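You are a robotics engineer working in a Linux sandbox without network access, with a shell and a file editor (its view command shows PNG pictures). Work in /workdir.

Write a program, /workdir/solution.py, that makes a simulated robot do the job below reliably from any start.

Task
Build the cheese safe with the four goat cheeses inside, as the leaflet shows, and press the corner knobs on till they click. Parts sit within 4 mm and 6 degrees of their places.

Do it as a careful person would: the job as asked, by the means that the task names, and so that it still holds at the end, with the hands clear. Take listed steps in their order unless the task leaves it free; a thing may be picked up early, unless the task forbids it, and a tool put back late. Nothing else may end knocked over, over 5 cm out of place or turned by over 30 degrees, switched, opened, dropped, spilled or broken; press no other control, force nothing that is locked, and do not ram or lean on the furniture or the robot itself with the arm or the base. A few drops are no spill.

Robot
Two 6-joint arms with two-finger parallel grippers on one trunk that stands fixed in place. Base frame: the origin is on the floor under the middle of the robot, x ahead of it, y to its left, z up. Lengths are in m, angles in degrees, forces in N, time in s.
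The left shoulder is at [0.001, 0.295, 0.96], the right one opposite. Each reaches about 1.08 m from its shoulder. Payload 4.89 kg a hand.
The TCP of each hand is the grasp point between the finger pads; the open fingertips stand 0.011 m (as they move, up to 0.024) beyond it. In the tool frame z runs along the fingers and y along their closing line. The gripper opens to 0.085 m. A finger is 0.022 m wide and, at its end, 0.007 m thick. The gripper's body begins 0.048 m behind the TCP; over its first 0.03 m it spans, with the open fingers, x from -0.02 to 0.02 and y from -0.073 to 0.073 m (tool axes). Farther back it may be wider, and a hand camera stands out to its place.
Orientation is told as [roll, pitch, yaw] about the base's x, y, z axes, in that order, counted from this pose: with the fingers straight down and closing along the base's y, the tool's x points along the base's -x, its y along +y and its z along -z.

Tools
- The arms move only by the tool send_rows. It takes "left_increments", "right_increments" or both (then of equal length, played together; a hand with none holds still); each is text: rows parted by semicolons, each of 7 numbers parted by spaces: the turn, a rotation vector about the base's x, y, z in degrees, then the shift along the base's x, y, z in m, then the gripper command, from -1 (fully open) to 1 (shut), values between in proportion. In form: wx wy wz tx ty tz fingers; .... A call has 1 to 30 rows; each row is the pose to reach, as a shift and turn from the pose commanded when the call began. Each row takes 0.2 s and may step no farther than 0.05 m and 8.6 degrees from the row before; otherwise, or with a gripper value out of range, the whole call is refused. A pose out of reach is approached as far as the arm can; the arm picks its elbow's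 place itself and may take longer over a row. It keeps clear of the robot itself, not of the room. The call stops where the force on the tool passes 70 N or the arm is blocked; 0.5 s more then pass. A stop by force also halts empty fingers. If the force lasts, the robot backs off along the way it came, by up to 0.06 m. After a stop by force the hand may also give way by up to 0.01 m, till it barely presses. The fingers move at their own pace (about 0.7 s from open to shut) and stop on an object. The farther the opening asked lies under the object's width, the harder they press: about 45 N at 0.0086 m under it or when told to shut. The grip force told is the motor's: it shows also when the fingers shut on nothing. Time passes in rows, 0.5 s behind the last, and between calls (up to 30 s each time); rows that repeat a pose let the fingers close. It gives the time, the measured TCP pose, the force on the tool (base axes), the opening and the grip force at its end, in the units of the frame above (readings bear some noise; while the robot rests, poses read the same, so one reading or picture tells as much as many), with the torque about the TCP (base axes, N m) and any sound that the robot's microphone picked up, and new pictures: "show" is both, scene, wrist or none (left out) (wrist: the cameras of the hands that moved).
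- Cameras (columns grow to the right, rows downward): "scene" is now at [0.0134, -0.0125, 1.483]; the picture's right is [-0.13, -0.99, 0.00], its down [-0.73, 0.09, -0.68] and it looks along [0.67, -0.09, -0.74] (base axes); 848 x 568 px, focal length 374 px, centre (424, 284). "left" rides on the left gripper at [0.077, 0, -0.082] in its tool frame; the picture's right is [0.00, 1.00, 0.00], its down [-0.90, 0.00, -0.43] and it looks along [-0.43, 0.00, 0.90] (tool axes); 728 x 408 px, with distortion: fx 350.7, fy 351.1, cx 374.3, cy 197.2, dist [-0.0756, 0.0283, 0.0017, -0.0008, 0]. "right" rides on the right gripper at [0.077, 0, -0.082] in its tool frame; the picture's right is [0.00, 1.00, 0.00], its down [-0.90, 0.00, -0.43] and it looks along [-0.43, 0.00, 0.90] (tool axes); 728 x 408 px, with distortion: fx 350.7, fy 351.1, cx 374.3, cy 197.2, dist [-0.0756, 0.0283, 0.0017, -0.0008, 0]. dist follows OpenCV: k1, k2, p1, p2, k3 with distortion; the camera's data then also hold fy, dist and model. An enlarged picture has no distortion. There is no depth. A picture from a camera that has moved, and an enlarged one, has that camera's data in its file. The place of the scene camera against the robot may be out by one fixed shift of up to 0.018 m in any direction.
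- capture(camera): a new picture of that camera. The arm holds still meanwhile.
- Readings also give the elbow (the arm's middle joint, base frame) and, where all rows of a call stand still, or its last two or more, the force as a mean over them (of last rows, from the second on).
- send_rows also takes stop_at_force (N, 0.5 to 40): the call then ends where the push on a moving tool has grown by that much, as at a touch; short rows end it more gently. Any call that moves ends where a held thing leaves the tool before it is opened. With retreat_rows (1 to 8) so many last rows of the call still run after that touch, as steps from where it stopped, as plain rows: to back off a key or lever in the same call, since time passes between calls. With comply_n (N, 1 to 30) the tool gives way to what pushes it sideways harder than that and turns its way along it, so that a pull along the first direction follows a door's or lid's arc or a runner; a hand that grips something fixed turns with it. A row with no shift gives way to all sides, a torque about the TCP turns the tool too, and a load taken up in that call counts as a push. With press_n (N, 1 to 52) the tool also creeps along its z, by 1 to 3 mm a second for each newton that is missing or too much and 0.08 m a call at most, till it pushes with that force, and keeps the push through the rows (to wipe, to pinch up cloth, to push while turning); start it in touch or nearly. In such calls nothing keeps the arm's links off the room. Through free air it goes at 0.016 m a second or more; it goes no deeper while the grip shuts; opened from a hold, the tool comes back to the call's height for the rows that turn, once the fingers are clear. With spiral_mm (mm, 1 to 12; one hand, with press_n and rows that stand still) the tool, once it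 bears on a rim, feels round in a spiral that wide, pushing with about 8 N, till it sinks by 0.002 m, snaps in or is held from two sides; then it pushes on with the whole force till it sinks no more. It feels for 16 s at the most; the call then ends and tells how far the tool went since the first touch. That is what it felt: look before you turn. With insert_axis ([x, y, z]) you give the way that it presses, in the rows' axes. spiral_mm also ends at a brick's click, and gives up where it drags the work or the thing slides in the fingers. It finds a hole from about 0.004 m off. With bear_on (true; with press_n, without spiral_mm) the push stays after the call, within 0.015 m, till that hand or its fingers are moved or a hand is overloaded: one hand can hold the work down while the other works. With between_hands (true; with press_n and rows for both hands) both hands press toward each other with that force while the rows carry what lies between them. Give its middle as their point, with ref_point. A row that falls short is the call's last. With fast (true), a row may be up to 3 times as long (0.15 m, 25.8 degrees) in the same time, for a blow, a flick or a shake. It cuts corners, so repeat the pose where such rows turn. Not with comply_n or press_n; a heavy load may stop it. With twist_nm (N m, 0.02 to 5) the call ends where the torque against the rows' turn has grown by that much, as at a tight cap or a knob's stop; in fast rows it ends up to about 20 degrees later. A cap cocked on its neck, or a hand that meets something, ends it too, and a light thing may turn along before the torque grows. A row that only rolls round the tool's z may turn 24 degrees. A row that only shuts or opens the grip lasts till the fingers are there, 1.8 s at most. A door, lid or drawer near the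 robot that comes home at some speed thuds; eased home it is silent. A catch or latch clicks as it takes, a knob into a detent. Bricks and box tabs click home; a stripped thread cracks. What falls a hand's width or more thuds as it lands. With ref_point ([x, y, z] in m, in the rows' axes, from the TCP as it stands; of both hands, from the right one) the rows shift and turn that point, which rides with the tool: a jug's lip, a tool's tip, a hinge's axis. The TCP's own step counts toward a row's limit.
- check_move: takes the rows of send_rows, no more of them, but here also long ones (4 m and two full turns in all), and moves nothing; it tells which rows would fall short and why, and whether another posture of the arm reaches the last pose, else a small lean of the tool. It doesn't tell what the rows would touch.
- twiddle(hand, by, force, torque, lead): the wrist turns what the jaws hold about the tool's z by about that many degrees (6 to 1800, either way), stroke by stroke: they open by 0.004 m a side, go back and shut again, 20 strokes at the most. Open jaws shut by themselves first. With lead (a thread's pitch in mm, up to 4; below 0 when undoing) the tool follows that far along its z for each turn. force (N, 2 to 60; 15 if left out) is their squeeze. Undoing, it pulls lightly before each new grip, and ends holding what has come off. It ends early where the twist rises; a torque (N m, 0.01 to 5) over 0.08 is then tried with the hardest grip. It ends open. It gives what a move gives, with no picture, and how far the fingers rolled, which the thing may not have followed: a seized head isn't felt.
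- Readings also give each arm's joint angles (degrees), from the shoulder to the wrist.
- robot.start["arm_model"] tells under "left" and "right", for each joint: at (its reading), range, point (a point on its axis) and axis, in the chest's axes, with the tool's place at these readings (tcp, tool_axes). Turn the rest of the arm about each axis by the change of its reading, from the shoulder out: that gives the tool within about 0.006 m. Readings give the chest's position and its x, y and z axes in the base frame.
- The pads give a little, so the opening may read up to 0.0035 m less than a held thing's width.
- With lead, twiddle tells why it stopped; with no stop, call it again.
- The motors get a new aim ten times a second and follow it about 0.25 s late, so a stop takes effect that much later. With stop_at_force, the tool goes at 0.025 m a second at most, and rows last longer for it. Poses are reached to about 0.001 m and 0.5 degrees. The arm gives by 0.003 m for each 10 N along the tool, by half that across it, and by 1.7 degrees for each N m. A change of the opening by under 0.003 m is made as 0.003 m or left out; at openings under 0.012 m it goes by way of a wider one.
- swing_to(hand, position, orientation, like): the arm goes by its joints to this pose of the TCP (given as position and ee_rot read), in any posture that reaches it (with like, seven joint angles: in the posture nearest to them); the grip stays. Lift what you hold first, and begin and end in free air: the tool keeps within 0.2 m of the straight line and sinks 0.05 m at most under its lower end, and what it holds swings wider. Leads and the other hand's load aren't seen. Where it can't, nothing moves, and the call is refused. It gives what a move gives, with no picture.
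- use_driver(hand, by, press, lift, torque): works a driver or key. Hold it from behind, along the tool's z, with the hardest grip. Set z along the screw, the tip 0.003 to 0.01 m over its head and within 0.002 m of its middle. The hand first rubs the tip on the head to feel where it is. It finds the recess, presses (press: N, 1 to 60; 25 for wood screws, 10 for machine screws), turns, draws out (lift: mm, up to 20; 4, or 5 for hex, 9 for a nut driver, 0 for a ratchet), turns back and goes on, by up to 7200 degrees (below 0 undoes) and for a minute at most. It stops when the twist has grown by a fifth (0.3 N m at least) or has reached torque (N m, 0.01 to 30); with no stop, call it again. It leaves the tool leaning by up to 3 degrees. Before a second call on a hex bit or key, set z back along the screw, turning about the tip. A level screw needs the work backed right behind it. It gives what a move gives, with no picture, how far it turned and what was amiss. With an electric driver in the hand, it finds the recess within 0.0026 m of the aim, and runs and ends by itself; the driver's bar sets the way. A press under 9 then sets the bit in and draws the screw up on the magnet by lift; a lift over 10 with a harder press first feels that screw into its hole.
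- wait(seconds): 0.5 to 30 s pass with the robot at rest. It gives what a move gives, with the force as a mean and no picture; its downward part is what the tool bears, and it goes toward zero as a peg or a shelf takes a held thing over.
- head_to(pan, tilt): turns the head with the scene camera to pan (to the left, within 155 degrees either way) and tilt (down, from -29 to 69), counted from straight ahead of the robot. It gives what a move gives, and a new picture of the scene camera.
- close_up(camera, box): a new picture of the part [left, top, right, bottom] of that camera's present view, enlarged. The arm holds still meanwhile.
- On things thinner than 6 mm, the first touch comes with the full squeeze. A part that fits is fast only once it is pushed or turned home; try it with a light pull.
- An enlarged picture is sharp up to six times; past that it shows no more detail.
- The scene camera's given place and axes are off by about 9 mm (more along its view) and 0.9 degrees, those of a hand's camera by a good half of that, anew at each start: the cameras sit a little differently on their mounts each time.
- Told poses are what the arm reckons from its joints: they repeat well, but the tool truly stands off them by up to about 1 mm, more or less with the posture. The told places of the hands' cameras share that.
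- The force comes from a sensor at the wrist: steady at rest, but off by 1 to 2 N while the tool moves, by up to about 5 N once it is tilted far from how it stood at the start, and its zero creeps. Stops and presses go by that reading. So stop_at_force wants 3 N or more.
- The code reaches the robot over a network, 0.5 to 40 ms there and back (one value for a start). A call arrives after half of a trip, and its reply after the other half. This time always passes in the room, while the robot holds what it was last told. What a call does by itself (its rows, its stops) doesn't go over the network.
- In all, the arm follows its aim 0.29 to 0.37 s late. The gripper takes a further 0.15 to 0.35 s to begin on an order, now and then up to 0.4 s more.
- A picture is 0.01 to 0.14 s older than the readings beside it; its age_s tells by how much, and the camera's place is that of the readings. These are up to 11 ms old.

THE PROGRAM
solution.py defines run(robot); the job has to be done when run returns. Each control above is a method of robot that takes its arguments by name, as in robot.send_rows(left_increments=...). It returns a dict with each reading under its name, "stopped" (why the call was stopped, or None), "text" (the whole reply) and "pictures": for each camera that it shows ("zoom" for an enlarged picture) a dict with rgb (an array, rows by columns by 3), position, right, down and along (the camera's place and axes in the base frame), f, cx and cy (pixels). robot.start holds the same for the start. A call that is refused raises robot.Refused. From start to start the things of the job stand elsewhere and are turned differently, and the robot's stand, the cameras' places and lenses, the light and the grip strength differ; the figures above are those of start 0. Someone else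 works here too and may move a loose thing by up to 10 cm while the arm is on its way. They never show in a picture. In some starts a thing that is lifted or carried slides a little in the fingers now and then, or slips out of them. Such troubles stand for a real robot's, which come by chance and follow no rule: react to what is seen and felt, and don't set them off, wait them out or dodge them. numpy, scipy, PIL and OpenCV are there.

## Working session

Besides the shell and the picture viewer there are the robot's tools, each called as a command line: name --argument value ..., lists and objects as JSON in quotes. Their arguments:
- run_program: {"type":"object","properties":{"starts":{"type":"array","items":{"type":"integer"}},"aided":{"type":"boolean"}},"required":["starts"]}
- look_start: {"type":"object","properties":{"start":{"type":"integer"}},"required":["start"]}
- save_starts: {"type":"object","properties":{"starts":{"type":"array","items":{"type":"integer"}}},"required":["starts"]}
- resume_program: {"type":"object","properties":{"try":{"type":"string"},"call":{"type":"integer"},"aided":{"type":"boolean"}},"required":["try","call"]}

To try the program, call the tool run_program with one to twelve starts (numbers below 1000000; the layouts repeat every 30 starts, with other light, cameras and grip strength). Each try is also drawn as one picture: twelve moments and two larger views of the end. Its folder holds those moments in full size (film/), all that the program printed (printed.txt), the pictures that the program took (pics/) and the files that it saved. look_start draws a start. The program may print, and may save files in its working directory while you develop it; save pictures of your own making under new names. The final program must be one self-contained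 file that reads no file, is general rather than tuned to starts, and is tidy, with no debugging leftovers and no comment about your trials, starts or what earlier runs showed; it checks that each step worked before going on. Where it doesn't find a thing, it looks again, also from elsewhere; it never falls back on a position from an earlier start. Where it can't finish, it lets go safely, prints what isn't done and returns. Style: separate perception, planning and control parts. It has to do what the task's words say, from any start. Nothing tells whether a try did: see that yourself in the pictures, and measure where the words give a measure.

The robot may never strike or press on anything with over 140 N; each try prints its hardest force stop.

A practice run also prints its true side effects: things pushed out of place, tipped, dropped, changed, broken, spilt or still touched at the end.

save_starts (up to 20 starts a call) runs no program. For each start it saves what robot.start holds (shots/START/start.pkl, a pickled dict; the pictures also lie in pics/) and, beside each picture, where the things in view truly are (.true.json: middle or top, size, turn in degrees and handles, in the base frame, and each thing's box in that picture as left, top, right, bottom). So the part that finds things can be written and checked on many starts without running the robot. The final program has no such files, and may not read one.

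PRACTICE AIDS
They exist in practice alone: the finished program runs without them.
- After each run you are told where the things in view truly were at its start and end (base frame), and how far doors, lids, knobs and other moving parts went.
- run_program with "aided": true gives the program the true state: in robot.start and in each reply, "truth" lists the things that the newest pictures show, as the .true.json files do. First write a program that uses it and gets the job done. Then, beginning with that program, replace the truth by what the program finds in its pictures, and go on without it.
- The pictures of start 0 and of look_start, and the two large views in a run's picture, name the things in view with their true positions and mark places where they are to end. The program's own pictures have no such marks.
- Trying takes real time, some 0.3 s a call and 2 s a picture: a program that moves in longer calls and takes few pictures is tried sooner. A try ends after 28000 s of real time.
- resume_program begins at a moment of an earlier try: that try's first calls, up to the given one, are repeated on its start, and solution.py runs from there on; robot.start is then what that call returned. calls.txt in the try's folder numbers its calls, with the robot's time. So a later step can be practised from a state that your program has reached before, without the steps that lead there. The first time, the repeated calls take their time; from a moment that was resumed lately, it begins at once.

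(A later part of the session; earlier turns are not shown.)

```bash
cd /workdir; ls -la . src dev; wc -l src/*.py dev/*.py
```

```text
.:
total 108
drwxr-xr-x  9 agent agent  4096 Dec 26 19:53 .
drwxr-xr-x 22 root  root   4096 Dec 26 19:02 ..
drwxr-xr-x  2 agent agent  4096 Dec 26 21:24 dev
drwxr-xr-x  2 agent agent  4096 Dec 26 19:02 pics
drwxr-xr-x 15 agent agent  4096 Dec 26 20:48 runs
drwxr-xr-x 32 agent agent  4096 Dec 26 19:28 shots
-rw-r--r--  1 agent agent 70994 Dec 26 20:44 solution.py
drwxr-xr-x  2 agent agent  4096 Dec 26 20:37 src
drwxr-xr-x  3 agent agent  4096 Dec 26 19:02 start0
drwxr-xr-x  2 agent agent  4096 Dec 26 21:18 view

dev:
total 228
drwxr-xr-x 2 agent agent  4096 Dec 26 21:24 .
drwxr-xr-x 9 agent agent  4096 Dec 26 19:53 ..
-rw-r--r-- 1 agent agent  1095 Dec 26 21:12 a1.py
-rw-r--r-- 1 agent agent   372 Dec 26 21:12 a2.py
-rw-r--r-- 1 agent agent  1280 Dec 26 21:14 a3.py
-rw-r--r-- 1 agent agent   849 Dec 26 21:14 a4.py
-rw-r--r-- 1 agent agent   988 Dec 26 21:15 a5.py
-rw-r--r-- 1 agent agent   206 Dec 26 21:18 a6.py
-rw-r--r-- 1 agent agent   147 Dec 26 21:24 a7.py
-rw-r--r-- 1 agent agent  3360 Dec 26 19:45 base.py
-rw-r--r-- 1 agent agent   918 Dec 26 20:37 build.py
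-rw-r--r-- 1 agent agent  1264 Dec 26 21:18 data.py
-rw-r--r-- 1 agent agent  1046 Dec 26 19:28 e1.py
-rw-r--r-- 1 agent agent  1660 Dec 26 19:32 e2.py
-rw-r--r-- 1 agent agent  1418 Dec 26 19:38 e3.py
-rw-r--r-- 1 agent agent  1884 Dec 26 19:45 e4.py
-rw-r--r-- 1 agent agent  3014 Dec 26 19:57 e5.py
-rw-r--r-- 1 agent agent  5100 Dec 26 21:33 harness.py
-rw-r--r-- 1 agent agent  1279 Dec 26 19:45 kin.py
-rw-r--r-- 1 agent agent   931 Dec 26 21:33 lib.py
-rw-r--r-- 1 agent agent  4406 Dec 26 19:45 lib0.py
-rw-r--r-- 1 agent agent  9265 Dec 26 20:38 mock.py
-rw-r--r-- 1 agent agent   508 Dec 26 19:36 mont.py
-rw-r--r-- 1 agent agent   440 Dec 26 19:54 mount0.pkl
-rw-r--r-- 1 agent agent  1298 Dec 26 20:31 p1.py
-rw-r--r-- 1 agent agent   969 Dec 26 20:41 p2.py
-rw-r--r-- 1 agent agent  3255 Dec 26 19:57 rig.py
-rw-r--r-- 1 agent agent   973 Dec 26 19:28 summ.py
-rw-r--r-- 1 agent agent 33816 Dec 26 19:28 summ.txt
-rw-r--r-- 1 agent agent  1030 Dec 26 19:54 t1.py
-rw-r--r-- 1 agent agent   822 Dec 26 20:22 t10.py
-rw-r--r-- 1 agent agent  1484 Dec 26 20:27 t11.py
-rw-r--r-- 1 agent agent   501 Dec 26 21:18 t12.py
-rw-r--r-- 1 agent agent  2032 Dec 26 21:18 t13.py
-rw-r--r-- 1 agent agent  1048 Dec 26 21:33 t14.py
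-rw-r--r-- 1 agent agent  1070 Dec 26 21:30 t15.py
-rw-r--r-- 1 agent agent  1306 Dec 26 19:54 t2.py
-rw-r--r-- 1 agent agent  1314 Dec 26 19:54 t3.py
-rw-r--r-- 1 agent agent  2666 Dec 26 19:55 t4.py
-rw-r--r-- 1 agent agent  1540 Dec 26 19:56 t5.py
-rw-r--r-- 1 agent agent  1407 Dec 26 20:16 t6.py
-rw-r--r-- 1 agent agent  1260 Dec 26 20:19 t7.py
-rw-r--r-- 1 agent agent  1083 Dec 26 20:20 t8.py
-rw-r--r-- 1 agent agent  2019 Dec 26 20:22 t9.py
-rw-r--r-- 1 agent agent  3629 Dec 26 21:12 tools.py

src:
total 112
drwxr-xr-x 2 agent agent  4096 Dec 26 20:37 .
drwxr-xr-x 9 agent agent  4096 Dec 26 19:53 ..
-rw-r--r-- 1 agent agent   703 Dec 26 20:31 00_head.py
-rw-r--r-- 1 agent agent  7442 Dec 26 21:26 10_geom.py
-rw-r--r-- 1 agent agent  9426 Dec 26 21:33 20_kit.py
-rw-r--r-- 1 agent agent 13737 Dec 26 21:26 30_view.py
-rw-r--r-- 1 agent agent  8901 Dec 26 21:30 35_find.py
-rw-r--r-- 1 agent agent  9593 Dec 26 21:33 38_world.py
-rw-r--r-- 1 agent agent 15034 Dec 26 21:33 40_plan.py
-rw-r--r-- 1 agent agent  4239 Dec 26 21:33 50_arm.py
-rw-r--r-- 1 agent agent 13531 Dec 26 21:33 60_build.py
    19 src/00_head.py
   193 src/10_geom.py
   187 src/20_kit.py
   283 src/30_view.py
   171 src/35_find.py
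   189 src/38_world.py
   292 src/40_plan.py
   104 src/50_arm.py
   292 src/60_build.py
    17 dev/a1.py
     8 dev/a2.py
    23 dev/a3.py
    11 dev/a4.py
    11 dev/a5.py
     4 dev/a6.py
     4 dev/a7.py
    51 dev/base.py
    18 dev/build.py
    21 dev/data.py
    24 dev/e1.py
    30 dev/e2.py
    27 dev/e3.py
    29 dev/e4.py
    37 dev/e5.py
    79 dev/harness.py
    23 dev/kin.py
    13 dev/lib.py
    74 dev/lib0.py
   122 dev/mock.py
    11 dev/mont.py
    17 dev/p1.py
    12 dev/p2.py
    49 dev/rig.py
    14 dev/summ.py
    15 dev/t1.py
    13 dev/t10.py
    22 dev/t11.py
     7 dev/t12.py
    29 dev/t13.py
    19 dev/t14.py
    13 dev/t15.py
    17 dev/t2.py
    18 dev/t3.py
    31 dev/t4.py
    24 dev/t5.py
    16 dev/t6.py
    17 dev/t7.py
    16 dev/t8.py
    32 dev/t9.py
    69 dev/tools.py
  2817 total
```

```bash
cd /workdir; cat src/00*.py src/10*.py src/20*.py
```

```text
"""Builds the cheese safe of the leaflet with the right arm.

The program has four parts: geometry (the shapes of the kit and of the hand), perception (finding
and measuring things in pictures), planning (grasps and collision-free paths) and control (moving
the arm and carrying out the leaflet's steps). Lengths are in metres, angles in degrees, forces in
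newtons; a pose is a 4 x 4 matrix in the base frame unless its name says otherwise.
"""

import functools
import itertools
from dataclasses import dataclass

import cv2
import numpy as np
from scipy import ndimage
from scipy.optimize import linear_sum_assignment
from scipy.spatial import ConvexHull
from scipy.spatial.transform import Rotation

# ======================================================================================
# Geometry
# ======================================================================================

X, Y, Z = np.eye(3)


def unit(vector):
    return vector / np.maximum(np.linalg.norm(vector, axis=-1, keepdims=True), 1e-12)


def frame(rotation, position):
    result = np.eye(4)
    result[:3, :3] = rotation
    result[:3, 3] = position
    return result


def shift(vector):
    return frame(np.eye(3), vector)


def turn(rotation_vector):
    return frame(Rotation.from_rotvec(rotation_vector, degrees=True).as_matrix(), (0, 0, 0))


def inverse(pose):
    return frame(pose[:3, :3].T, -pose[:3, :3].T @ pose[:3, 3])


def apply(pose, points):
    return np.asarray(points) @ pose[:3, :3].T + pose[:3, 3]


def difference(start, end):
    """The turn and the shift, both about the base's axes, that lead from one pose to another."""
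    rotation = Rotation.from_matrix(end[:3, :3] @ start[:3, :3].T)
    return rotation.as_rotvec(degrees=True), end[:3, 3] - start[:3, 3]


def displaced(pose, rotation_vector, vector):
    return frame(turn(rotation_vector)[:3, :3] @ pose[:3, :3], pose[:3, 3] + vector)


def yaw_of(pose):
    return np.degrees(np.arctan2(pose[1, 0], pose[0, 0]))


def levelled(pose):
    return shift(pose[:3, 3]) @ turn(yaw_of(pose) * Z)


def distance(first, second):
    return np.linalg.norm(first[:3, 3] - second[:3, 3])


def angle_between(first, second):
    return np.degrees(np.arccos(np.clip(unit(first) @ unit(second), -1, 1)))


class Solid:
    """The convex hull of some points."""

    def __init__(self, points):
        hull = ConvexHull(points)
        self.corners = hull.points[hull.vertices]
        self.triangles = hull.points[hull.simplices]
        self.planes = np.unique(hull.equations.round(7), axis=0)
        self.centre = self.corners.mean(axis=0)
        self.radius = np.linalg.norm(self.corners - self.centre, axis=1).max()
        normals = hull.equations[:, :3]
        self.edges = np.array([
            [*hull.points[np.delete(hull.simplices[face], corner)], normals[face], normals[other]]
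            for face in range(len(normals)) for corner, other in enumerate(hull.neighbors[face])
            if other > face and normals[face] @ normals[other] < 0.9999])

    def gap(self, points):
        """How far points lie outside (a lower bound; negative inside)."""
        return (points @ self.planes[:, :3].T + self.planes[:, 3]).max(axis=-1)

    def hides(self, points, eye, inset):
        """Whether the solid, shrunk by inset, stands between each point and the eye."""
        height = points @ self.planes[:, :3].T + self.planes[:, 3] + inset
        rate = (eye - points) @ self.planes[:, :3].T
        crossing = -height / np.where(np.abs(rate) < 1e-12, 1e-12, rate)
        enter = np.where(rate < 0, crossing, 0).max(axis=1).clip(0)
        return enter < np.where(rate >= 0, crossing, 1).min(axis=1).clip(max=1)


def box(xs, ys, zs):
    return Solid(list(itertools.product(xs, ys, zs)))


def block(half_x, half_y, bottom, top):
    return box((-half_x, half_x), (-half_y, half_y), (bottom, top))


def circle(radius, height, centre=(0, 0), sides=32):
    angles = np.arange(sides) * 2 * np.pi / sides
    return np.c_[centre[0] + radius * np.cos(angles), centre[1] + radius * np.sin(angles),
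                 np.full(sides, height)]


def square(half, height, centre=(0, 0)):
    return np.array([[centre[0] + a * half, centre[1] + b * half, height]
                     for a, b in ((1, 1), (-1, 1), (-1, -1), (1, -1))])


def turned_solid(*profile, sides=32):
    """A convex solid of revolution from (radius, height) pairs."""
    return Solid(np.vstack([circle(radius, height, sides=sides) for radius, height in profile]))


def peg(radius, bottom, top):
    return turned_solid((radius, bottom), (radius, top), sides=16)


class Shape:
    """A union of solids, with marks (closed lines) on faces that look up."""

    PIECE = 0.002

    def __init__(self, solids, marks=()):
        self.solids = solids
        self.marks = marks
        self.corners = np.vstack([solid.corners for solid in solids])
        self.centre = (self.corners.min(axis=0) + self.corners.max(axis=0)) / 2
        self.radius = np.linalg.norm(self.corners - self.centre, axis=1).max()

    def gap(self, points):
        return np.min([solid.gap(points) for solid in self.solids], axis=0)

    def moved(self, pose):
        return Shape([Solid(apply(pose, solid.corners)) for solid in self.solids],
                     [apply(pose, mark) for mark in self.marks])

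    def __add__(self, other):
        return Shape([*self.solids, *other.solids], [*self.marks, *other.marks])

    def skin(self):
        """Points all over the surface, corners first; the larger a solid, the wider apart."""
        points = []
        for solid in self.solids:
            pitch = np.clip(solid.radius / 3, 0.006, 0.014)
            shares = np.linspace(0, 1, int(4 * solid.radius / pitch) + 2)
            weights = np.array([[a, b, 1 - a - b] for a in shares for b in shares if a + b < 1.0001])
            cloud = np.vstack([solid.corners, (weights @ solid.triangles).reshape(-1, 3)])
            first = np.unique(np.round(cloud / pitch), axis=0, return_index=True)[1]
            points.append(cloud[np.union1d(first, np.arange(len(solid.corners)))])
        return np.vstack(points)

    def _cut(self, edges):
        pieces = []
        for start, end, first, second in edges:
            count = int(np.ceil(np.linalg.norm(end - start) / self.PIECE))
            knots = np.linspace(start, end, count + 1)
            pieces += [[a, b, first, second] for a, b in zip(knots, knots[1:])]
        return np.array(pieces).reshape(-1, 4, 3)

    def pieces(self):
        """Short pieces of the union's edges and marks: two ends and two face normals each."""
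        pieces = self._cut(np.vstack([solid.edges for solid in self.solids]))
        middle, first, second = pieces[:, :2].mean(axis=1), pieces[:, 2], pieces[:, 3]
        beside = [self.gap(middle + 1e-4 * unit(way)) < 0
                  for way in (first - 0.5 * second, second - 0.5 * first, first + second)]
        real = (beside[0] == beside[1]) & ~beside[2]
        lines = [[a, b, Z, Z] for mark in self.marks for a, b in zip(mark, np.roll(mark, 1, axis=0))]
        return np.vstack([pieces[real], self._cut(lines)])

    def sharp(self):
        cosine = np.einsum("ij,ij->i", self.pieces[:, 2], self.pieces[:, 3])
        return (cosine < 0.8) | (cosine > 0.99999)

    def outline(self, eye):
        """The ends of the pieces that show as lines from the eye, given in the shape's frame."""
        facing = np.einsum("ij,ikj->ik", eye - self.pieces[:, 0], self.pieces[:, 2:]) > 0
        shown = (facing[:, 0] != facing[:, 1]) | (facing[:, 0] & self.sharp)
        return self.pieces[shown, 0], self.pieces[shown, 1]

    def hides(self, points, eye, inset):
        hidden = np.zeros(len(points), bool)
        sight = unit(points - eye)
        for solid in self.solids:
            toward = solid.centre - eye
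            near = (toward @ toward - (sight @ toward) ** 2 < (solid.radius - inset) ** 2) & ~hidden
            if near.any():
                hidden[near] = solid.hides(points[near], eye, inset)
        return hidden


@dataclass(frozen=True)
class Hold:
    """How the fingers take a part. Heights count from the part's underside."""

    height: float   # middle of the stretch that the pads close on
    depth: float    # how far the fingertips reach past that
    lowest: float   # no fingertip goes lower
    width: float    # the part's width between the pads
    opening: float  # the opening to come and go with
    step: float     # degrees between the directions in which the fingers may close
    leans: tuple    # how far the fingers may lean about that line, toward the camera's side and from it
    squeezes: tuple = (0.0,)  # the openings to ask for, in turn, until the grip is firm enough


@dataclass(frozen=True, eq=False)
class Kind:
    """A sort of part. Its frame lies in the middle of its underside, with z up."""

    name: str
    shape: Shape         # as the cameras see it
    body: Shape          # a simpler form, to keep clear of
    contrasts: tuple     # (upright solid, height, tone): how a section stands out from around it
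    symmetry: float      # it is the same after this turn; 0 if it is round
    slots: tuple = ()    # its places in the safe, in the floor's frame
    hold: Hold = None
    lookalike: float = 0  # it looks much the same after this turn
    echoes: tuple = ()   # and after these shifts
    stand: Shape = None  # what props it up on the board
    travel: float = 0    # the way from where it can first touch the safe to its place
    force: float = 4     # the push with which it is put in
    press: float = 18    # the push that takes it home where it sticks
    aside: float = 0     # how far off its place it is held for the camera to see past it

    @property
    def half_width(self):
        return np.abs(self.body.corners[:, :2]).max()

    @property
    def height(self):
        return self.body.corners[:, 2].max()


LIGHTER, BROWNER = (0.12, 0, 0), (-0.3, 0.25, -0.25)
YELLOWER, GREYER = (0, 0.1, 0), (0, -0.1, 0)
GREENER, REDDER = (0, 0, 0.15), (0, 0, -0.5)

CORNERS = ((-1, -1), (1, -1), (1, 1), (-1, 1))
POST_PITCH = 0.075
FLOOR_TOP, SLATE_TOP, RACK_TOP, WALL_TOP, ROOF_TOP, PIN_TOP = 0.03, 0.0305, 0.0415, 0.147, 0.157, 0.168


def on_each_side(offset):
    """A place at the front of the safe, and the same at its right, back and left."""
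    return tuple(turn(angle * Z) @ shift(offset) for angle in (0, 90, 180, 270))


def in_each_corner(pitch, height):
    return tuple(shift((a * pitch, b * pitch, height)) for a, b in CORNERS)


def describe_floor():
    plate, slate = block(0.095, 0.095, 0, FLOOR_TOP), block(0.063, 0.063, FLOOR_TOP, SLATE_TOP)
    holes = [square(0.0061, FLOOR_TOP, (a * POST_PITCH, b * POST_PITCH)) for a, b in CORNERS]
    return Kind("floor", Shape([plate], [square(0.063, SLATE_TOP), *holes]), Shape([plate]),
                ((plate, FLOOR_TOP, YELLOWER), (slate, SLATE_TOP, GREYER)), symmetry=90)


def describe_rack():
    slats = [box((-0.062, 0.062), (y - 0.0055, y + 0.0055), (0.007, 0.011))
             for y in np.linspace(-0.0565, 0.0565, 8)]
    handle = [turned_solid((0.006, 0.011), (0.006, 0.05)),
              turned_solid((0.006, 0.05), (0.008, 0.057), (0.008, 0.0666), (0.004, 0.069))]
    grate = block(0.062, 0.062, 0, 0.011)
    return Kind("rack", Shape(slats + handle), Shape([grate, peg(0.008, 0.011, 0.069)]),
                ((grate, 0.011, YELLOWER),), symmetry=180, lookalike=90, slots=(shift(SLATE_TOP * Z),),
                echoes=(0.016 * Y, -0.016 * Y),
                hold=Hold(0.062, 0.012, 0.02, 0.016, 0.04, 15, (-30, 30)))


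def describe_cheese():
    wheel = turned_solid((0.0232, 0), (0.025, 0.005), (0.025, 0.017), (0.0235, 0.0213), (0.0231, 0.0218),
                         (0.0225, 0.022))
    return Kind("cheese", Shape([wheel]), Shape([peg(0.025, 0, 0.022)]), ((wheel, 0.018, LIGHTER),),
                symmetry=0, slots=in_each_corner(0.033, RACK_TOP), force=3,
                hold=Hold(0.012, 0.008, 0.004, 0.0496, 0.062, 15, (-45, 45), (0.048, 0.0474, 0.0468)))


def describe_post():
    """The grooves face +x and +y."""
    span = (0.019, 0.136)
    column = [box((-0.01, 0.005), (-0.01, 0.005), span), box((0.005, 0.01), (-0.01, -0.004), span),
              box((-0.01, -0.004), (0.005, 0.01), span), box((0.004, 0.01), (0.004, 0.01), span)]
    tenon = Solid(np.vstack([square(0.0045, 0), square(0.006, 0.003), square(0.006, 0.019)]))
    pin = turned_solid((0.004, 0.136), (0.004, 0.154), (0.00225, 0.157))
    shaft, socket = block(0.01, 0.01, *span), block(0.015, 0.015, 0, 0.016)
    return Kind("post", Shape([*column, tenon, pin]), Shape([shaft, tenon, peg(0.004, 0.136, 0.157)]),
                ((socket, 0.012, BROWNER), *((shaft, height, YELLOWER) for height in (0.04, 0.085, 0.13))),
                symmetry=360, lookalike=90, slots=on_each_side((-POST_PITCH, -POST_PITCH, 0.011)),
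                hold=Hold(0.122, 0.013, 0.03, 0.02, 0.036, 90, (-30, 30)),
                stand=Shape([socket]), travel=0.019, force=8)


def describe_panel(name, tone, slots, symmetry, trim=()):
    """The panel runs along x, and -y is its outer side."""
    rails = [block(0.056, 0.0035, 0, 0.012), block(0.056, 0.0035, 0.105, 0.117)]
    stiles = [Solid([[side * x, face * (0.0035 - bevel), z] for face in (-1, 1)
                     for z, bevel in ((0, 0.0015), (0.003, 0), (0.114, 0), (0.117, 0.0015))
                     for x in (0.056, 0.0693 - bevel)]) for side in (-1, 1)]
    clips = [box((x - 0.01, x + 0.01), (-0.01, 0.01), (0, 0.013)) for x in (-0.05, 0.05)]
    joints = [np.array([(x, -0.003, 0.117), (x, 0.003, 0.117)]) for x in (-0.056, 0.056)]
    sheet = block(0.0693, 0.0035, 0, 0.117)
    return Kind(name, Shape([*rails, *stiles, *trim], joints), Shape([sheet, *trim]),
                ((sheet, 0.007, tone), (sheet, 0.112, tone), *((stile, 0.06, tone) for stile in stiles)),
                symmetry, slots, lookalike=180, 
                echoes=tuple(step * 0.0045 * X for step in (-3, -2, -1, 1, 2, 3)),
                hold=Hold(0.111, 0.012, 0.03, 0.007, 0.026, 180, (-25, 25)), stand=Shape(clips),
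                travel=WALL_TOP - FLOOR_TOP, force=8)


def describe_roof():
    plate = block(0.095, 0.095, 0, 0.01)
    handle = [turned_solid((0.009, 0.01), (0.009, 0.02)),
              turned_solid((0.009, 0.02), (0.014, 0.024), (0.014, 0.036), (0.009, 0.04))]
    holes = [circle(0.0046, 0.01, (a * POST_PITCH, b * POST_PITCH), 16) for a, b in CORNERS]
    return Kind("roof", Shape([plate, *handle], [circle(0.015, 0.01), *holes]),
                Shape([plate, peg(0.014, 0.01, 0.04)]),
                ((plate, 0.01, YELLOWER), (handle[1], 0.032, BROWNER)), symmetry=90,
                slots=(shift(WALL_TOP * Z),), hold=Hold(0.03, 0.01, 0.014, 0.028, 0.05, 5, (-60, -30)),
                travel=PIN_TOP - WALL_TOP, force=12, aside=0.1)


def describe_knob():
    dome = [(0.00985 * np.cos(angle), 0.012 + 0.011 * np.sin(angle))
            for angle in np.radians((0, 18, 36, 54, 72, 85))]
    cap = turned_solid((0.00985, 0), *dome)
    return Kind("knob", Shape([cap]), Shape([peg(0.01, 0, 0.023)]), ((cap, 0.011, BROWNER),),
                symmetry=0, slots=in_each_corner(POST_PITCH, ROOF_TOP),
                hold=Hold(0.008, 0.005, 0.003, 0.0197, 0.038, 15, (-25, 25)), travel=PIN_TOP - ROOF_TOP, force=12, press=36)


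LABEL = box((-0.031, 0.031), (-0.0038, -0.003), (0.106, 0.116))
CATCH = box((-0.004, 0.004), (-0.0135, -0.003), (0.002, 0.01))
WALLS = on_each_side((0, -POST_PITCH, FLOOR_TOP))

FLOOR = describe_floor()
RACK = describe_rack()
CHEESE = describe_cheese()
POST = describe_post()
PANEL = describe_panel("gauze panel", GREENER, WALLS[1:], 180)
FRONT = describe_panel("front panel", REDDER, WALLS[:1], 360, (LABEL, CATCH))
ROOF = describe_roof()
KNOB = describe_knob()
LEAFLET_STEPS = (RACK, CHEESE, POST, PANEL, FRONT, ROOF, KNOB)

DOWN = turn(180 * Y)
CAMERA_PLACE = np.array([0.077, 0, -0.082])
FULL_OPENING = 0.085
FINGER_HALF_WIDTH = 0.011


def fingertip(opening):
    """How far the fingertips stand beyond the tool's centre; they move on an arc."""
    return np.sqrt(0.0575 ** 2 - (opening / 2 - 0.0055) ** 2) - 0.033


@functools.lru_cache(maxsize=None)
def fingers(opening):
    """The two fingers in the tool's frame: pad, finger and links of each."""
    tip, inner = fingertip(opening), opening / 2
    pad = [(FINGER_HALF_WIDTH, inner + y, tip + z) for y in (0, 0.007) for z in (0, -0.0375)]
    finger = [(x, inner + y, tip + z) for x, y, z in (
        (0.008, 0.007, -0.008), (0.008, 0.013, -0.016), (0.0135, 0.001, -0.039), (0.0135, 0.013, -0.039),
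        (0.0135, 0.031, -0.047), (0.0135, 0.031, -0.058), (0.0135, 0.001, -0.058))]
    links = [(0.02, y, z) for y, z in ((inner + 0.003, tip - 0.04), (inner + 0.013, tip - 0.042),
                                       (inner + 0.013, tip - 0.05), (0.021, -0.08), (0.006, -0.08),
                                       (0.006, -0.072))]
    return Shape([Solid([(a * x, side * y, z) for a in (-1, 1) for x, y, z in piece])
                  for side in (-1, 1) for piece in (pad, finger, links)])


@functools.lru_cache(maxsize=None)
def hand(opening):
    """The whole hand in the tool's frame: fingers, palm, body and camera."""
    camera = apply(shift(CAMERA_PLACE) @ turn(-25.4 * Y), block(0.022, 0.026, -0.032, 0.004).corners)
    return fingers(opening) + Shape([block(0.02, 0.04, -0.08, -0.048), peg(0.04, -0.15, -0.075), Solid(camera)])
```

```bash
cd /workdir; cat src/30*.py src/35*.py
```

```text
# ======================================================================================
# Perception
# ======================================================================================

class View:
    """A picture, its camera, and the hand that stood in front of the camera."""

    DIRECTIONS = 8

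    def __init__(self, picture, mount=np.eye(4), hand=()):
        self.rgb = np.asarray(picture["rgb"], np.float32)
        axes = np.column_stack([picture["right"], picture["down"], picture["along"]])
        self.told = frame(Rotation.from_matrix(axes).as_matrix(), picture["position"])
        self.mount = mount
        self.hand = list(hand)
        self.focal = np.array([picture["f"], picture.get("fy", picture["f"])])
        self.middle = np.array([picture["cx"], picture["cy"]]) - 0.5
        self.distortion = picture.get("dist")
        self.size = np.array(self.rgb.shape[1::-1])

    @property
    def pose(self):
        return self.told @ self.mount

    def pixels(self, local):
        """Pixels of points in the camera's frame; far outside the picture where it can't see them."""
        depth = np.maximum(local[..., 2], 1e-3)
        x, y = (local[..., 0] / depth).clip(-2, 2), (local[..., 1] / depth).clip(-2, 2)
        if self.distortion is not None:
            k1, k2, p1, p2, k3 = self.distortion
            r2 = x * x + y * y
            scale = 1 + r2 * (k1 + r2 * (k2 + r2 * k3))
            x, y = (x * scale + 2 * p1 * x * y + p2 * (r2 + 2 * x * x),
                    y * scale + p1 * (r2 + 2 * y * y) + 2 * p2 * x * y)
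        pixels = np.stack([x, y], axis=-1) * self.focal + self.middle
        return np.where(local[..., 2:] > 0.01, pixels, -1e4)

    def project(self, points):
        return self.pixels(apply(inverse(self.pose), points))

    def contains(self, pixels, border=3):
        return ((pixels >= border) & (pixels <= self.size - 1 - border)).all(axis=-1)

    def hidden(self, points, bodies):
        """Whether the hand or one of the bodies, (shape, pose) pairs, hides each point."""
        hidden = np.zeros(len(points), bool)
        eye = self.pose[:3, 3]
        sights = unit(points - eye)
        for shape, pose in [*self.hand, *bodies]:
            toward = apply(pose, shape.centre) - eye
            if (toward @ toward - (sights @ toward) ** 2).min(initial=1) < (shape.radius + 0.001) ** 2:
                back = inverse(pose)
                hidden |= shape.hides(apply(back, points), apply(back, eye), -0.001)
        return hidden

    def channels(self):
        """Brightness and two colour differences, each scaled so that its grain has a slope of about 1."""
        red, green, blue = np.moveaxis(self.rgb, -1, 0)
        channels = np.dstack([(red + green + blue) / 3, red - green, green - blue])
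        slopes = np.gradient(cv2.GaussianBlur(channels, (0, 0), 0.5, sigmaY=1.2), axis=1)[::3, ::3]
        grain = np.percentile(np.abs(slopes), 35, axis=(0, 1)) / 0.454
        return channels / np.maximum(grain, 0.3).astype(np.float32)

    def edge_maps(self):
        """For each direction, how clearly an edge that faces this way passes near each pixel."""
        down, across = np.gradient(cv2.GaussianBlur(self.channels, (0, 0), 0.8), axis=(0, 1))
        slopes = ((across + 1j * down) ** 2).sum(axis=2)
        doubled = np.exp(-2j * np.pi * np.arange(self.DIRECTIONS) / self.DIRECTIONS).astype(np.complex64)
        clear = clarity(np.sqrt(np.abs(slopes)))
        return np.array([cv2.blur(clear * (unit_slopes.real.clip(0) ** 2), (3, 3))
                         for unit_slopes in doubled[:, None, None] * (slopes / (np.abs(slopes) + 1e-6))])

    def uncovered(self):
        """1 where the picture shows the room, 0 where it shows the hand."""
        mask = np.ones(self.rgb.shape[:2], np.float32)
        for shape, pose in self.hand:
            for solid in shape.solids:
                pixels = self.project(apply(pose, solid.corners)).round().astype(np.int32)
                cv2.fillConvexPoly(mask, cv2.convexHull(pixels), 0)
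        return cv2.erode(mask, np.ones((7, 7)))

    def tones(self):
        """Lightness, yellowness and greenness. Their differences don't depend on exposure or colour cast."""
        red, green, blue = np.moveaxis(np.log(cv2.GaussianBlur(self.rgb, (0, 0), 0.8) + 12), -1, 0)
        return np.dstack([(red + green + blue) / 3, (red + green) / 2 - blue, green - red])

    def sample(self, image, points):
        return cv2.remap(image, self.project(points).astype(np.float32), None, cv2.INTER_LINEAR)

    def tones_at(self, points, bodies):
        """The tones of those points that the picture shows."""
        shown = self.contains(self.project(points)) & ~self.hidden(points, bodies)
        return self.sample(self.tones, points[None])[0, shown]


def clarity(slope):
    """From 0 for a slope that may be grain to 1 for a sharp edge."""
    return (slope > 5) * slope / (slope + 12)


class EdgeSamples:
    """Points on a shape's visible outline, and the picture's edges on a line across each."""

    STEP = 0.5

    def __init__(self, view, shape, pose, others, reach=None, count=400):
        self.view, self.pose = view, pose
        eye = apply(inverse(pose), view.pose[:3, 3])
        starts, ends = shape.outline(eye)
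        from_px, to_px = view.project(apply(pose, starts)), view.project(apply(pose, ends))
        lengths = np.linalg.norm(to_px - from_px, axis=1) * view.contains(from_px) * view.contains(to_px)
        totals = np.cumsum(lengths)
        self.spacing = max(3.0, totals[-1] / count)
        marks = np.arange(1.0, totals[-1], self.spacing)
        index = np.searchsorted(totals, marks)
        share = ((totals[index] - marks) / lengths[index])[:, None]
        self.points = ends[index] + share * (starts[index] - ends[index])
        if not len(marks):
            return
        shown = ~shape.hides(self.points, eye, 1e-4) & ~view.hidden(apply(pose, self.points), others)
        self.points = self.points[shown]
        along = unit(to_px - from_px)[index[shown]]
        self.normals = along[:, ::-1] * (1, -1)
        self.origins = view.project(apply(pose, self.points))
        if reach and shown.any():
            self.pixel = np.linalg.norm(self.points - eye, axis=1).mean() / view.focal[0]
            self._scan(along, min(60.0, reach / self.pixel + 2.0))

    def support(self, shifts):
        """How much of the outline lies near edges of the picture after each of these shifts."""
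        pixels = self.view.project(apply(self.pose, self.points + shifts[:, None])).round().astype(int)
        columns, rows = np.moveaxis(pixels.clip(0, self.view.size - 1), -1, 0)
        angles = np.arctan2(self.normals[:, 1], self.normals[:, 0])
        directions = np.round(angles / np.pi * View.DIRECTIONS).astype(int) % View.DIRECTIONS
        return self.spacing * self.view.edge_maps[directions, rows, columns].sum(axis=1)

    def _scan(self, along, span):
        """Finds the colour steps on each line: their offsets in pixels and their strengths."""
        steps = np.arange(-int(span / self.STEP) - 6, int(span / self.STEP) + 7) * self.STEP
        lines = self.origins[:, None] + steps[:, None] * self.normals[:, None]
        profile = np.mean([
            cv2.remap(self.view.channels, (lines + side * along[:, None]).astype(np.float32), None,
                      cv2.INTER_CUBIC, borderMode=cv2.BORDER_REPLICATE)
            for side in (-1.5, 0.0, 1.5)], axis=0)
        slope = ndimage.gaussian_filter1d(profile, 1.5, axis=1, order=1) / self.STEP
        slope = np.linalg.norm(slope, axis=2)[:, 5:-5]
        before, here, after = slope[:, :-2], slope[:, 1:-1], slope[:, 2:]
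        peak = (here > before) & (here >= after)
        bend = np.minimum(before - 2 * here + after, -1e-6)
        self.offsets = steps[6:-6] + self.STEP * (0.5 * (before - after) / bend).clip(-1, 1)
        self.strengths = peak * clarity(here)

    def predicted(self, pose, camera=None):
        """Where the points fall on their lines for another pose of the shape or the camera."""
        camera = self.view.pose if camera is None else camera
        pixels = self.view.pixels(apply(inverse(camera) @ pose, self.points))
        return np.einsum("ij,ij->i", pixels - self.origins, self.normals)

    def match(self, predicted, width):
        """The miss to the likeliest edge of each point, and how far that edge is trusted."""
        misses = self.offsets - predicted[:, None]
        likely = self.strengths * np.exp(-0.5 * (misses / width) ** 2)
        best = np.arange(len(misses)), likely.argmax(axis=1)
        return misses[best], likely[best]


def adjust(sample, place, spread, reaches):
    """Finds the parameters that bring outlines onto the pictures' edges.

    sample(parameters, reach) gives EdgeSamples, place(parameters, samples) their predicted offsets,
    and spread is each parameter's standard deviation about zero. Returns the parameters, the share
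    of the outline that lies on an edge, and the outline's length in pixels.
    """
    spread = np.asarray(spread, float)
    free = np.flatnonzero(spread)
    values = np.zeros(len(spread))
    for reach in reaches:
        groups = [group for group in sample(values, reach) if len(group.points) > 4]
        if not groups:
            return values, 0.0, 0.0
        slopes = []
        for group in groups:
            base = place(values, group)
            slopes.append(np.column_stack([
                (place(values + 0.01 * spread * np.eye(len(spread))[k], group) - base) / 0.01
                for k in free]))
        for narrowing in (0.6, 0.6, 0.45, 0.45, 0.3, 0.3, 0.2, 0.2):
            normal, pull = np.eye(len(free)), -values[free] / spread[free]
            for group, slope in zip(groups, slopes):
                width = max(1.0, narrowing * reach / group.pixel)
                misses, trust = group.match(place(values, group), width)
                weights = trust / (4 * width ** 2)
                normal += slope.T @ (slope * weights[:, None])
                pull += slope.T @ (misses * weights)
            values[free] += np.linalg.solve(normal, pull) * spread[free]
    matched = length = 0.0
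    for group in groups:
        width = max(1.0, 0.0004 / group.pixel)
        misses, trust = group.match(place(values, group), width)
        matched += group.spacing * np.sum((np.abs(misses) < width) & (trust > 0.12))
        length += group.spacing * len(misses)
    return values, matched / length, length


@dataclass
class Fit:
    pose: np.ndarray
    quality: float  # the share of the outline that lies on edges of the pictures
    length: float   # the outline's visible length in pixels

    @property
    def convincing(self):
        return self.quality > 0.6 and self.length > 40

    @property
    def evidence(self):
        return self.length * (self.quality - 0.55)


def snap(shape, guesses, views, others, span=0.016, pitch=0.002):
    """The level shift of one of the guessed poses that puts most of the outline near edges."""
    offsets = np.arange(-span, span + pitch / 2, pitch)
    shifts = np.array(list(itertools.product(offsets, offsets, (0.0,))))
    scores = np.zeros((len(guesses), len(shifts)))
    for guess, score in zip(guesses, scores):
        groups = [EdgeSamples(view, shape, guess, others, count=120) for view in views]
        groups = [group for group in groups if len(group.points)]
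        score += sum(group.support(shifts) for group in groups)
        score /= 20 + sum(group.spacing * len(group.points) for group in groups)
    guess, index = np.unravel_index(scores.argmax(), scores.shape)
    return guesses[guess] @ shift(shifts[index])


def fit_shape(shape, guess, views, spread, others=(), axes=None, reaches=(0.005, 0.002, 0.001)):
    """Refines a pose. spread holds its three shifts and three turns about axes (or its own)."""
    axes = guess if axes is None else axes
    relative = inverse(axes) @ guess

    def posed(values):
        return axes @ shift(values[:3]) @ turn(values[3:]) @ relative

    values, quality, length = adjust(
        lambda values, reach: [EdgeSamples(view, shape, posed(values), others, reach) for view in views],
        lambda values, group: group.predicted(posed(values)), spread, reaches)
    return Fit(posed(values), quality, length)


def align(view, sights):
    """Takes out a view's own small turn, by known things: (shape, pose, the bodies around it)."""
    values = adjust(
        lambda values, reach: [EdgeSamples(view, *sight, reach, count=100) for sight in sights],
        lambda values, group: group.predicted(group.pose, view.pose @ turn(values)), (0.25, 0.25, 0.25),
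        (0.002,))[0]
    view.mount = view.mount @ turn(values)


def fit_mount(shape, guess, views):
    """The camera's true place against its told one, from views of one shape that stands still."""

    def posed(values):
        return guess @ shift(values[:3]) @ turn(values[3:6])

    def mounted(values):
        return shift(values[6:9]) @ turn(values[9:])

    def sample(values, reach):
        for view in views:
            view.mount = mounted(values)
        return [EdgeSamples(view, shape, posed(values), (), reach) for view in views]

    values, quality, length = adjust(
        sample, lambda values, group: group.predicted(posed(values), group.view.told @ mounted(values)),
        (0.01, 0.01, 0.01, 0.2, 0.2, 2.0, 0.006, 0.006, 0.006, 0.7, 0.7, 0.7),
        (0.02, 0.012, 0.005, 0.002, 0.001))
    for view in views:
        view.mount = mounted(values)
    return mounted(values), Fit(posed(values), quality, length)


@dataclass
class Area:
    """A level rectangle to search in: its frame, its ranges along that frame's x and y, and a grid."""

    pose: np.ndarray
    xs: tuple
    ys: tuple
    pitch: float = 0.003

    def grid(self, height=0.0, rim=0):
        """The grid's points in the base frame, with rim more of them on each side."""
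        xs, ys = (low + self.pitch * np.arange(-rim, round((high - low) / self.pitch) + 1 + rim)
                  for low, high in (self.xs, self.ys))
        x, y = np.meshgrid(xs, ys)
        return apply(self.pose, np.dstack([x, y, np.full_like(x, height)]))


def rim_points(solid, count=20):
    """Points round the solid as seen from above, and the outward direction at each."""
    flat = np.unique(solid.corners[:, :2].round(6), axis=0)
    ring = flat[ConvexHull(flat).vertices]
    sides = np.roll(ring, -1, axis=0) - ring
    ends = np.cumsum(np.linalg.norm(sides, axis=1))
    marks = (np.arange(count) + 0.5) * ends[-1] / count
    index = np.searchsorted(ends, marks)
    along = unit(sides[index])
    return ring[index] + sides[index] - (ends[index] - marks)[:, None] * along, along[:, ::-1] * (1, -1)


def contrasts(kind, views, area, yaws):
    """For each turn and each place of the area's grid, how far it stands out the way this kind of part does."""
    rim = int((1.5 * kind.half_width + 0.03) / area.pitch)
    rows, columns = area.grid().shape[:2]
    scores = np.zeros((len(yaws), rows, columns), np.float32)
    for solid, height, tone in kind.contrasts:
        points, outward = rim_points(solid)
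        pairs = np.stack([points - 0.8 * area.pitch * outward, points + 2 * area.pitch * outward], axis=1)
        total, weight = np.zeros_like(scores), np.full_like(scores, 0.25 * len(points))
        grid = area.grid(height, rim)
        for view in views:
            seen = view.sample(view.uncovered, grid)
            layer = view.sample(view.tones, grid) @ np.float32(np.divide(tone, np.dot(tone, tone)))
            for index, yaw in enumerate(yaws):
                for pair in np.round(pairs @ turn(yaw * Z)[:2, :2].T / area.pitch).astype(int) + rim:
                    inside, outside = (np.s_[y:y + rows, x:x + columns] for x, y in pair)
                    valid = seen[inside] * seen[outside]
                    total[index] += valid * np.clip(layer[inside] - layer[outside], -0.5, 1)
                    weight[index] += valid
        scores += total / weight / len(kind.contrasts)
    return scores


def spot(kind, views, area, count):
    """The places in the area that look most like this kind of part, as (contrast, rough pose)."""
    period = min(kind.lookalike or kind.symmetry, 180)
    yaws = np.arange(0, period, 6 if kind.half_width > 0.03 else 30) if period else (0,)
    scores, cells = contrasts(kind, views, area, yaws), area.grid()
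    best, best_yaw = scores.max(axis=0), np.take(yaws, scores.argmax(axis=0))
    peaks = np.argwhere((best == ndimage.maximum_filter(best, 7)) & (best > 0.2))
    return [(best[peak], frame(area.pose[:3, :3], cells[peak]) @ turn(best_yaw[peak] * Z))
            for peak in sorted(map(tuple, peaks), key=lambda peak: -best[peak])[:count]]


def measure(kind, guess, views, others, doubt):
    """The fit of a part that stands level, about that far from the guess."""
    swing = min(8, np.degrees(doubt / kind.half_width)) if kind.symmetry else 0
    reaches = [reach for reach in (0.012, 0.006, 0.003, 0.0015, 0.001) if reach <= 2 * doubt]
    return fit_shape(kind.shape, guess, views, (doubt, doubt, 0.0005, 0, 0, swing), others, reaches=reaches)


def best_of(fits):
    return max(fits, key=lambda fit: fit.evidence)


def label_evidence(pose, views, others):
    """Above 0 if the views show the front panel's label where this pose has it, below 0 if they show none."""
    label, rail = (apply(pose, [(side * x, -0.004, z) for side in (-1, 1) for x in xs for z in (0.1095, 0.1125)])
                   for xs in (np.linspace(0.002, 0.028, 7), np.linspace(0.037, 0.053, 5)))
    total = 0.0
    for view in views:
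        frontal = unit(label.mean(axis=0) - view.pose[:3, 3]) @ pose[:3, 1]
        tones = [view.tones_at(points, others) for points in (label, rail)]
        if frontal > 0.25 and min(map(len, tones)) > 6:
            paler = np.median(tones[0][:, 2]) - np.median(tones[1][:, 2])
            total += frontal * (np.clip(paler / -REDDER[2], 0, 1) - 0.5)
    return total


def measure_surely(kind, guess, views, others):
    """Measures a part, and tries the shifts and turns after which it looks much the same."""
    fit = measure(kind, guess, views, others, 0.002)
    fit = best_of([fit, *(measure(kind, fit.pose @ shift(echo), views, others, 0.002) for echo in kind.echoes)])
    turns = np.arange(kind.lookalike, kind.symmetry, kind.lookalike) if kind.lookalike else ()
    fits = [fit, *(measure(kind, fit.pose @ turn(angle * Z), views, others, 0.001) for angle in turns)]
    note("facings", kind.name, [round(fit.evidence) for fit in fits], kind is FRONT and [round(label_evidence(fit.pose, views, others), 2) for fit in fits])
    return max(fits, key=lambda fit: label_evidence(fit.pose, views, others)) if kind is FRONT else best_of(fits)


def taken(point, bodies):
    return any(shape.gap(apply(inverse(pose), point)) < 0.009 for shape, pose in bodies)


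def overlaps(kind, pose, bodies):
    points = apply(pose, kind.body.skin)
    return any(shape.gap(apply(inverse(other), points)).min() < -0.0025 for shape, other in bodies
               if distance(pose @ shift(kind.body.centre), other @ shift(shape.centre)) < kind.body.radius + shape.radius)


def find(kind, count, views, area, others):
    """The fits of up to count parts of a kind in the area, where the other bodies stand already."""
    others, found = list(others), []
    turns = np.arange(-2, 3) * (3 if kind.half_width > 0.03 else 15) if kind.symmetry else (0,)
    guesses = (guess for _, guess in spot(kind, views, area, 300) if not taken(apply(guess, kind.body.centre), others))
    guesses, tried = itertools.islice(guesses, 8 + 4 * count), []

    def likely(fit):
        return (fit.length > 3000 * kind.shape.radius and fit.quality > 0.4 and not overlaps(kind, fit.pose, others)
                and contrasts(kind, views, Area(fit.pose, (0, 0), (0, 0)), (0,)).item() > 0.1)

    while len(found) < count:
        tried = [measure(kind, fit.pose, views, others, 0.002) for fit in tried if likely(fit)]
        for guess in guesses:
            snapped = snap(kind.shape, [guess @ turn(angle * Z) for angle in turns], views, others)
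            tried.append(measure(kind, snapped, views, others, 0.002))
            if tried[-1].quality > 0.7 and likely(tried[-1]):
                break
        best = max(filter(likely, tried), key=lambda fit: fit.quality, default=None)
        best = best and measure_surely(kind, best.pose, views, others)
        if best is None or not best.convincing:
            break
        note("found", kind.name, len(tried), best.quality, best.length)
        found.append(best)
        others.append((kind.body, best.pose))
    return found


def find_floor(view):
    """The pose of the safe's floor in a picture of the whole table, or None."""
    fits = []
    for height in np.arange(0.55, 0.96, 0.05):
        area = Area(shift(height * Z), (0.3, 1.2), (-0.8, 0.8), 0.007)
        for contrast, guess in spot(FLOOR, [view], area, 2):
            fit = fit_shape(FLOOR.shape, guess, [view], (0.03, 0.03, 0.03, 0, 0, 5), reaches=(0.012, 0.006, 0.003))
            if contrast > 0.45 and fit.quality > 0.7:
                fits.append((contrast + fit.quality, fit.pose))
    return max(fits, key=lambda pair: pair[0])[1] if fits else None


def find_board(views, middle):
    """The grey board, whose edges run along the axes of a pose on it.

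    Its x runs along its length, and its front, at -y, is the long side toward the robot.
    """
    boards = []
    for angle in (0, 90, 180, 270):
        pose = middle @ turn(angle * Z)
        if pose[:2, 1] @ pose[:2, 3] < 0:
            continue
        grid = Area(pose, (-0.3, 0.3), (-0.32, 0.32), 0.004).grid()
        seen = [view.sample(view.uncovered, grid) for view in views]
        steps = [(layer[4:] - layer[:-4]) * mask[4:] * mask[:-4]
                 for layer, mask in zip((view.sample(view.tones[..., 1], grid) for view in views), seen)]
        rise = np.median(sum(steps) / (sum(mask[4:] * mask[:-4] for mask in seen) + 0.01), axis=1)
        across = apply(inverse(pose), grid[2:-2, 0])[:, 1]
        rise = ndimage.uniform_filter1d(rise, 3)
        front, back = np.argmax(-rise * (across < -0.06)), np.argmax(rise * (across > 0.06))
        boards.append((min(-rise[front], rise[back]), Area(pose, (-0.55, 0.55), (across[front], across[back]))))
    note("board", [round(float(b[0]), 2) for b in boards])
    return max(boards, key=lambda pair: pair[0])[1]
```

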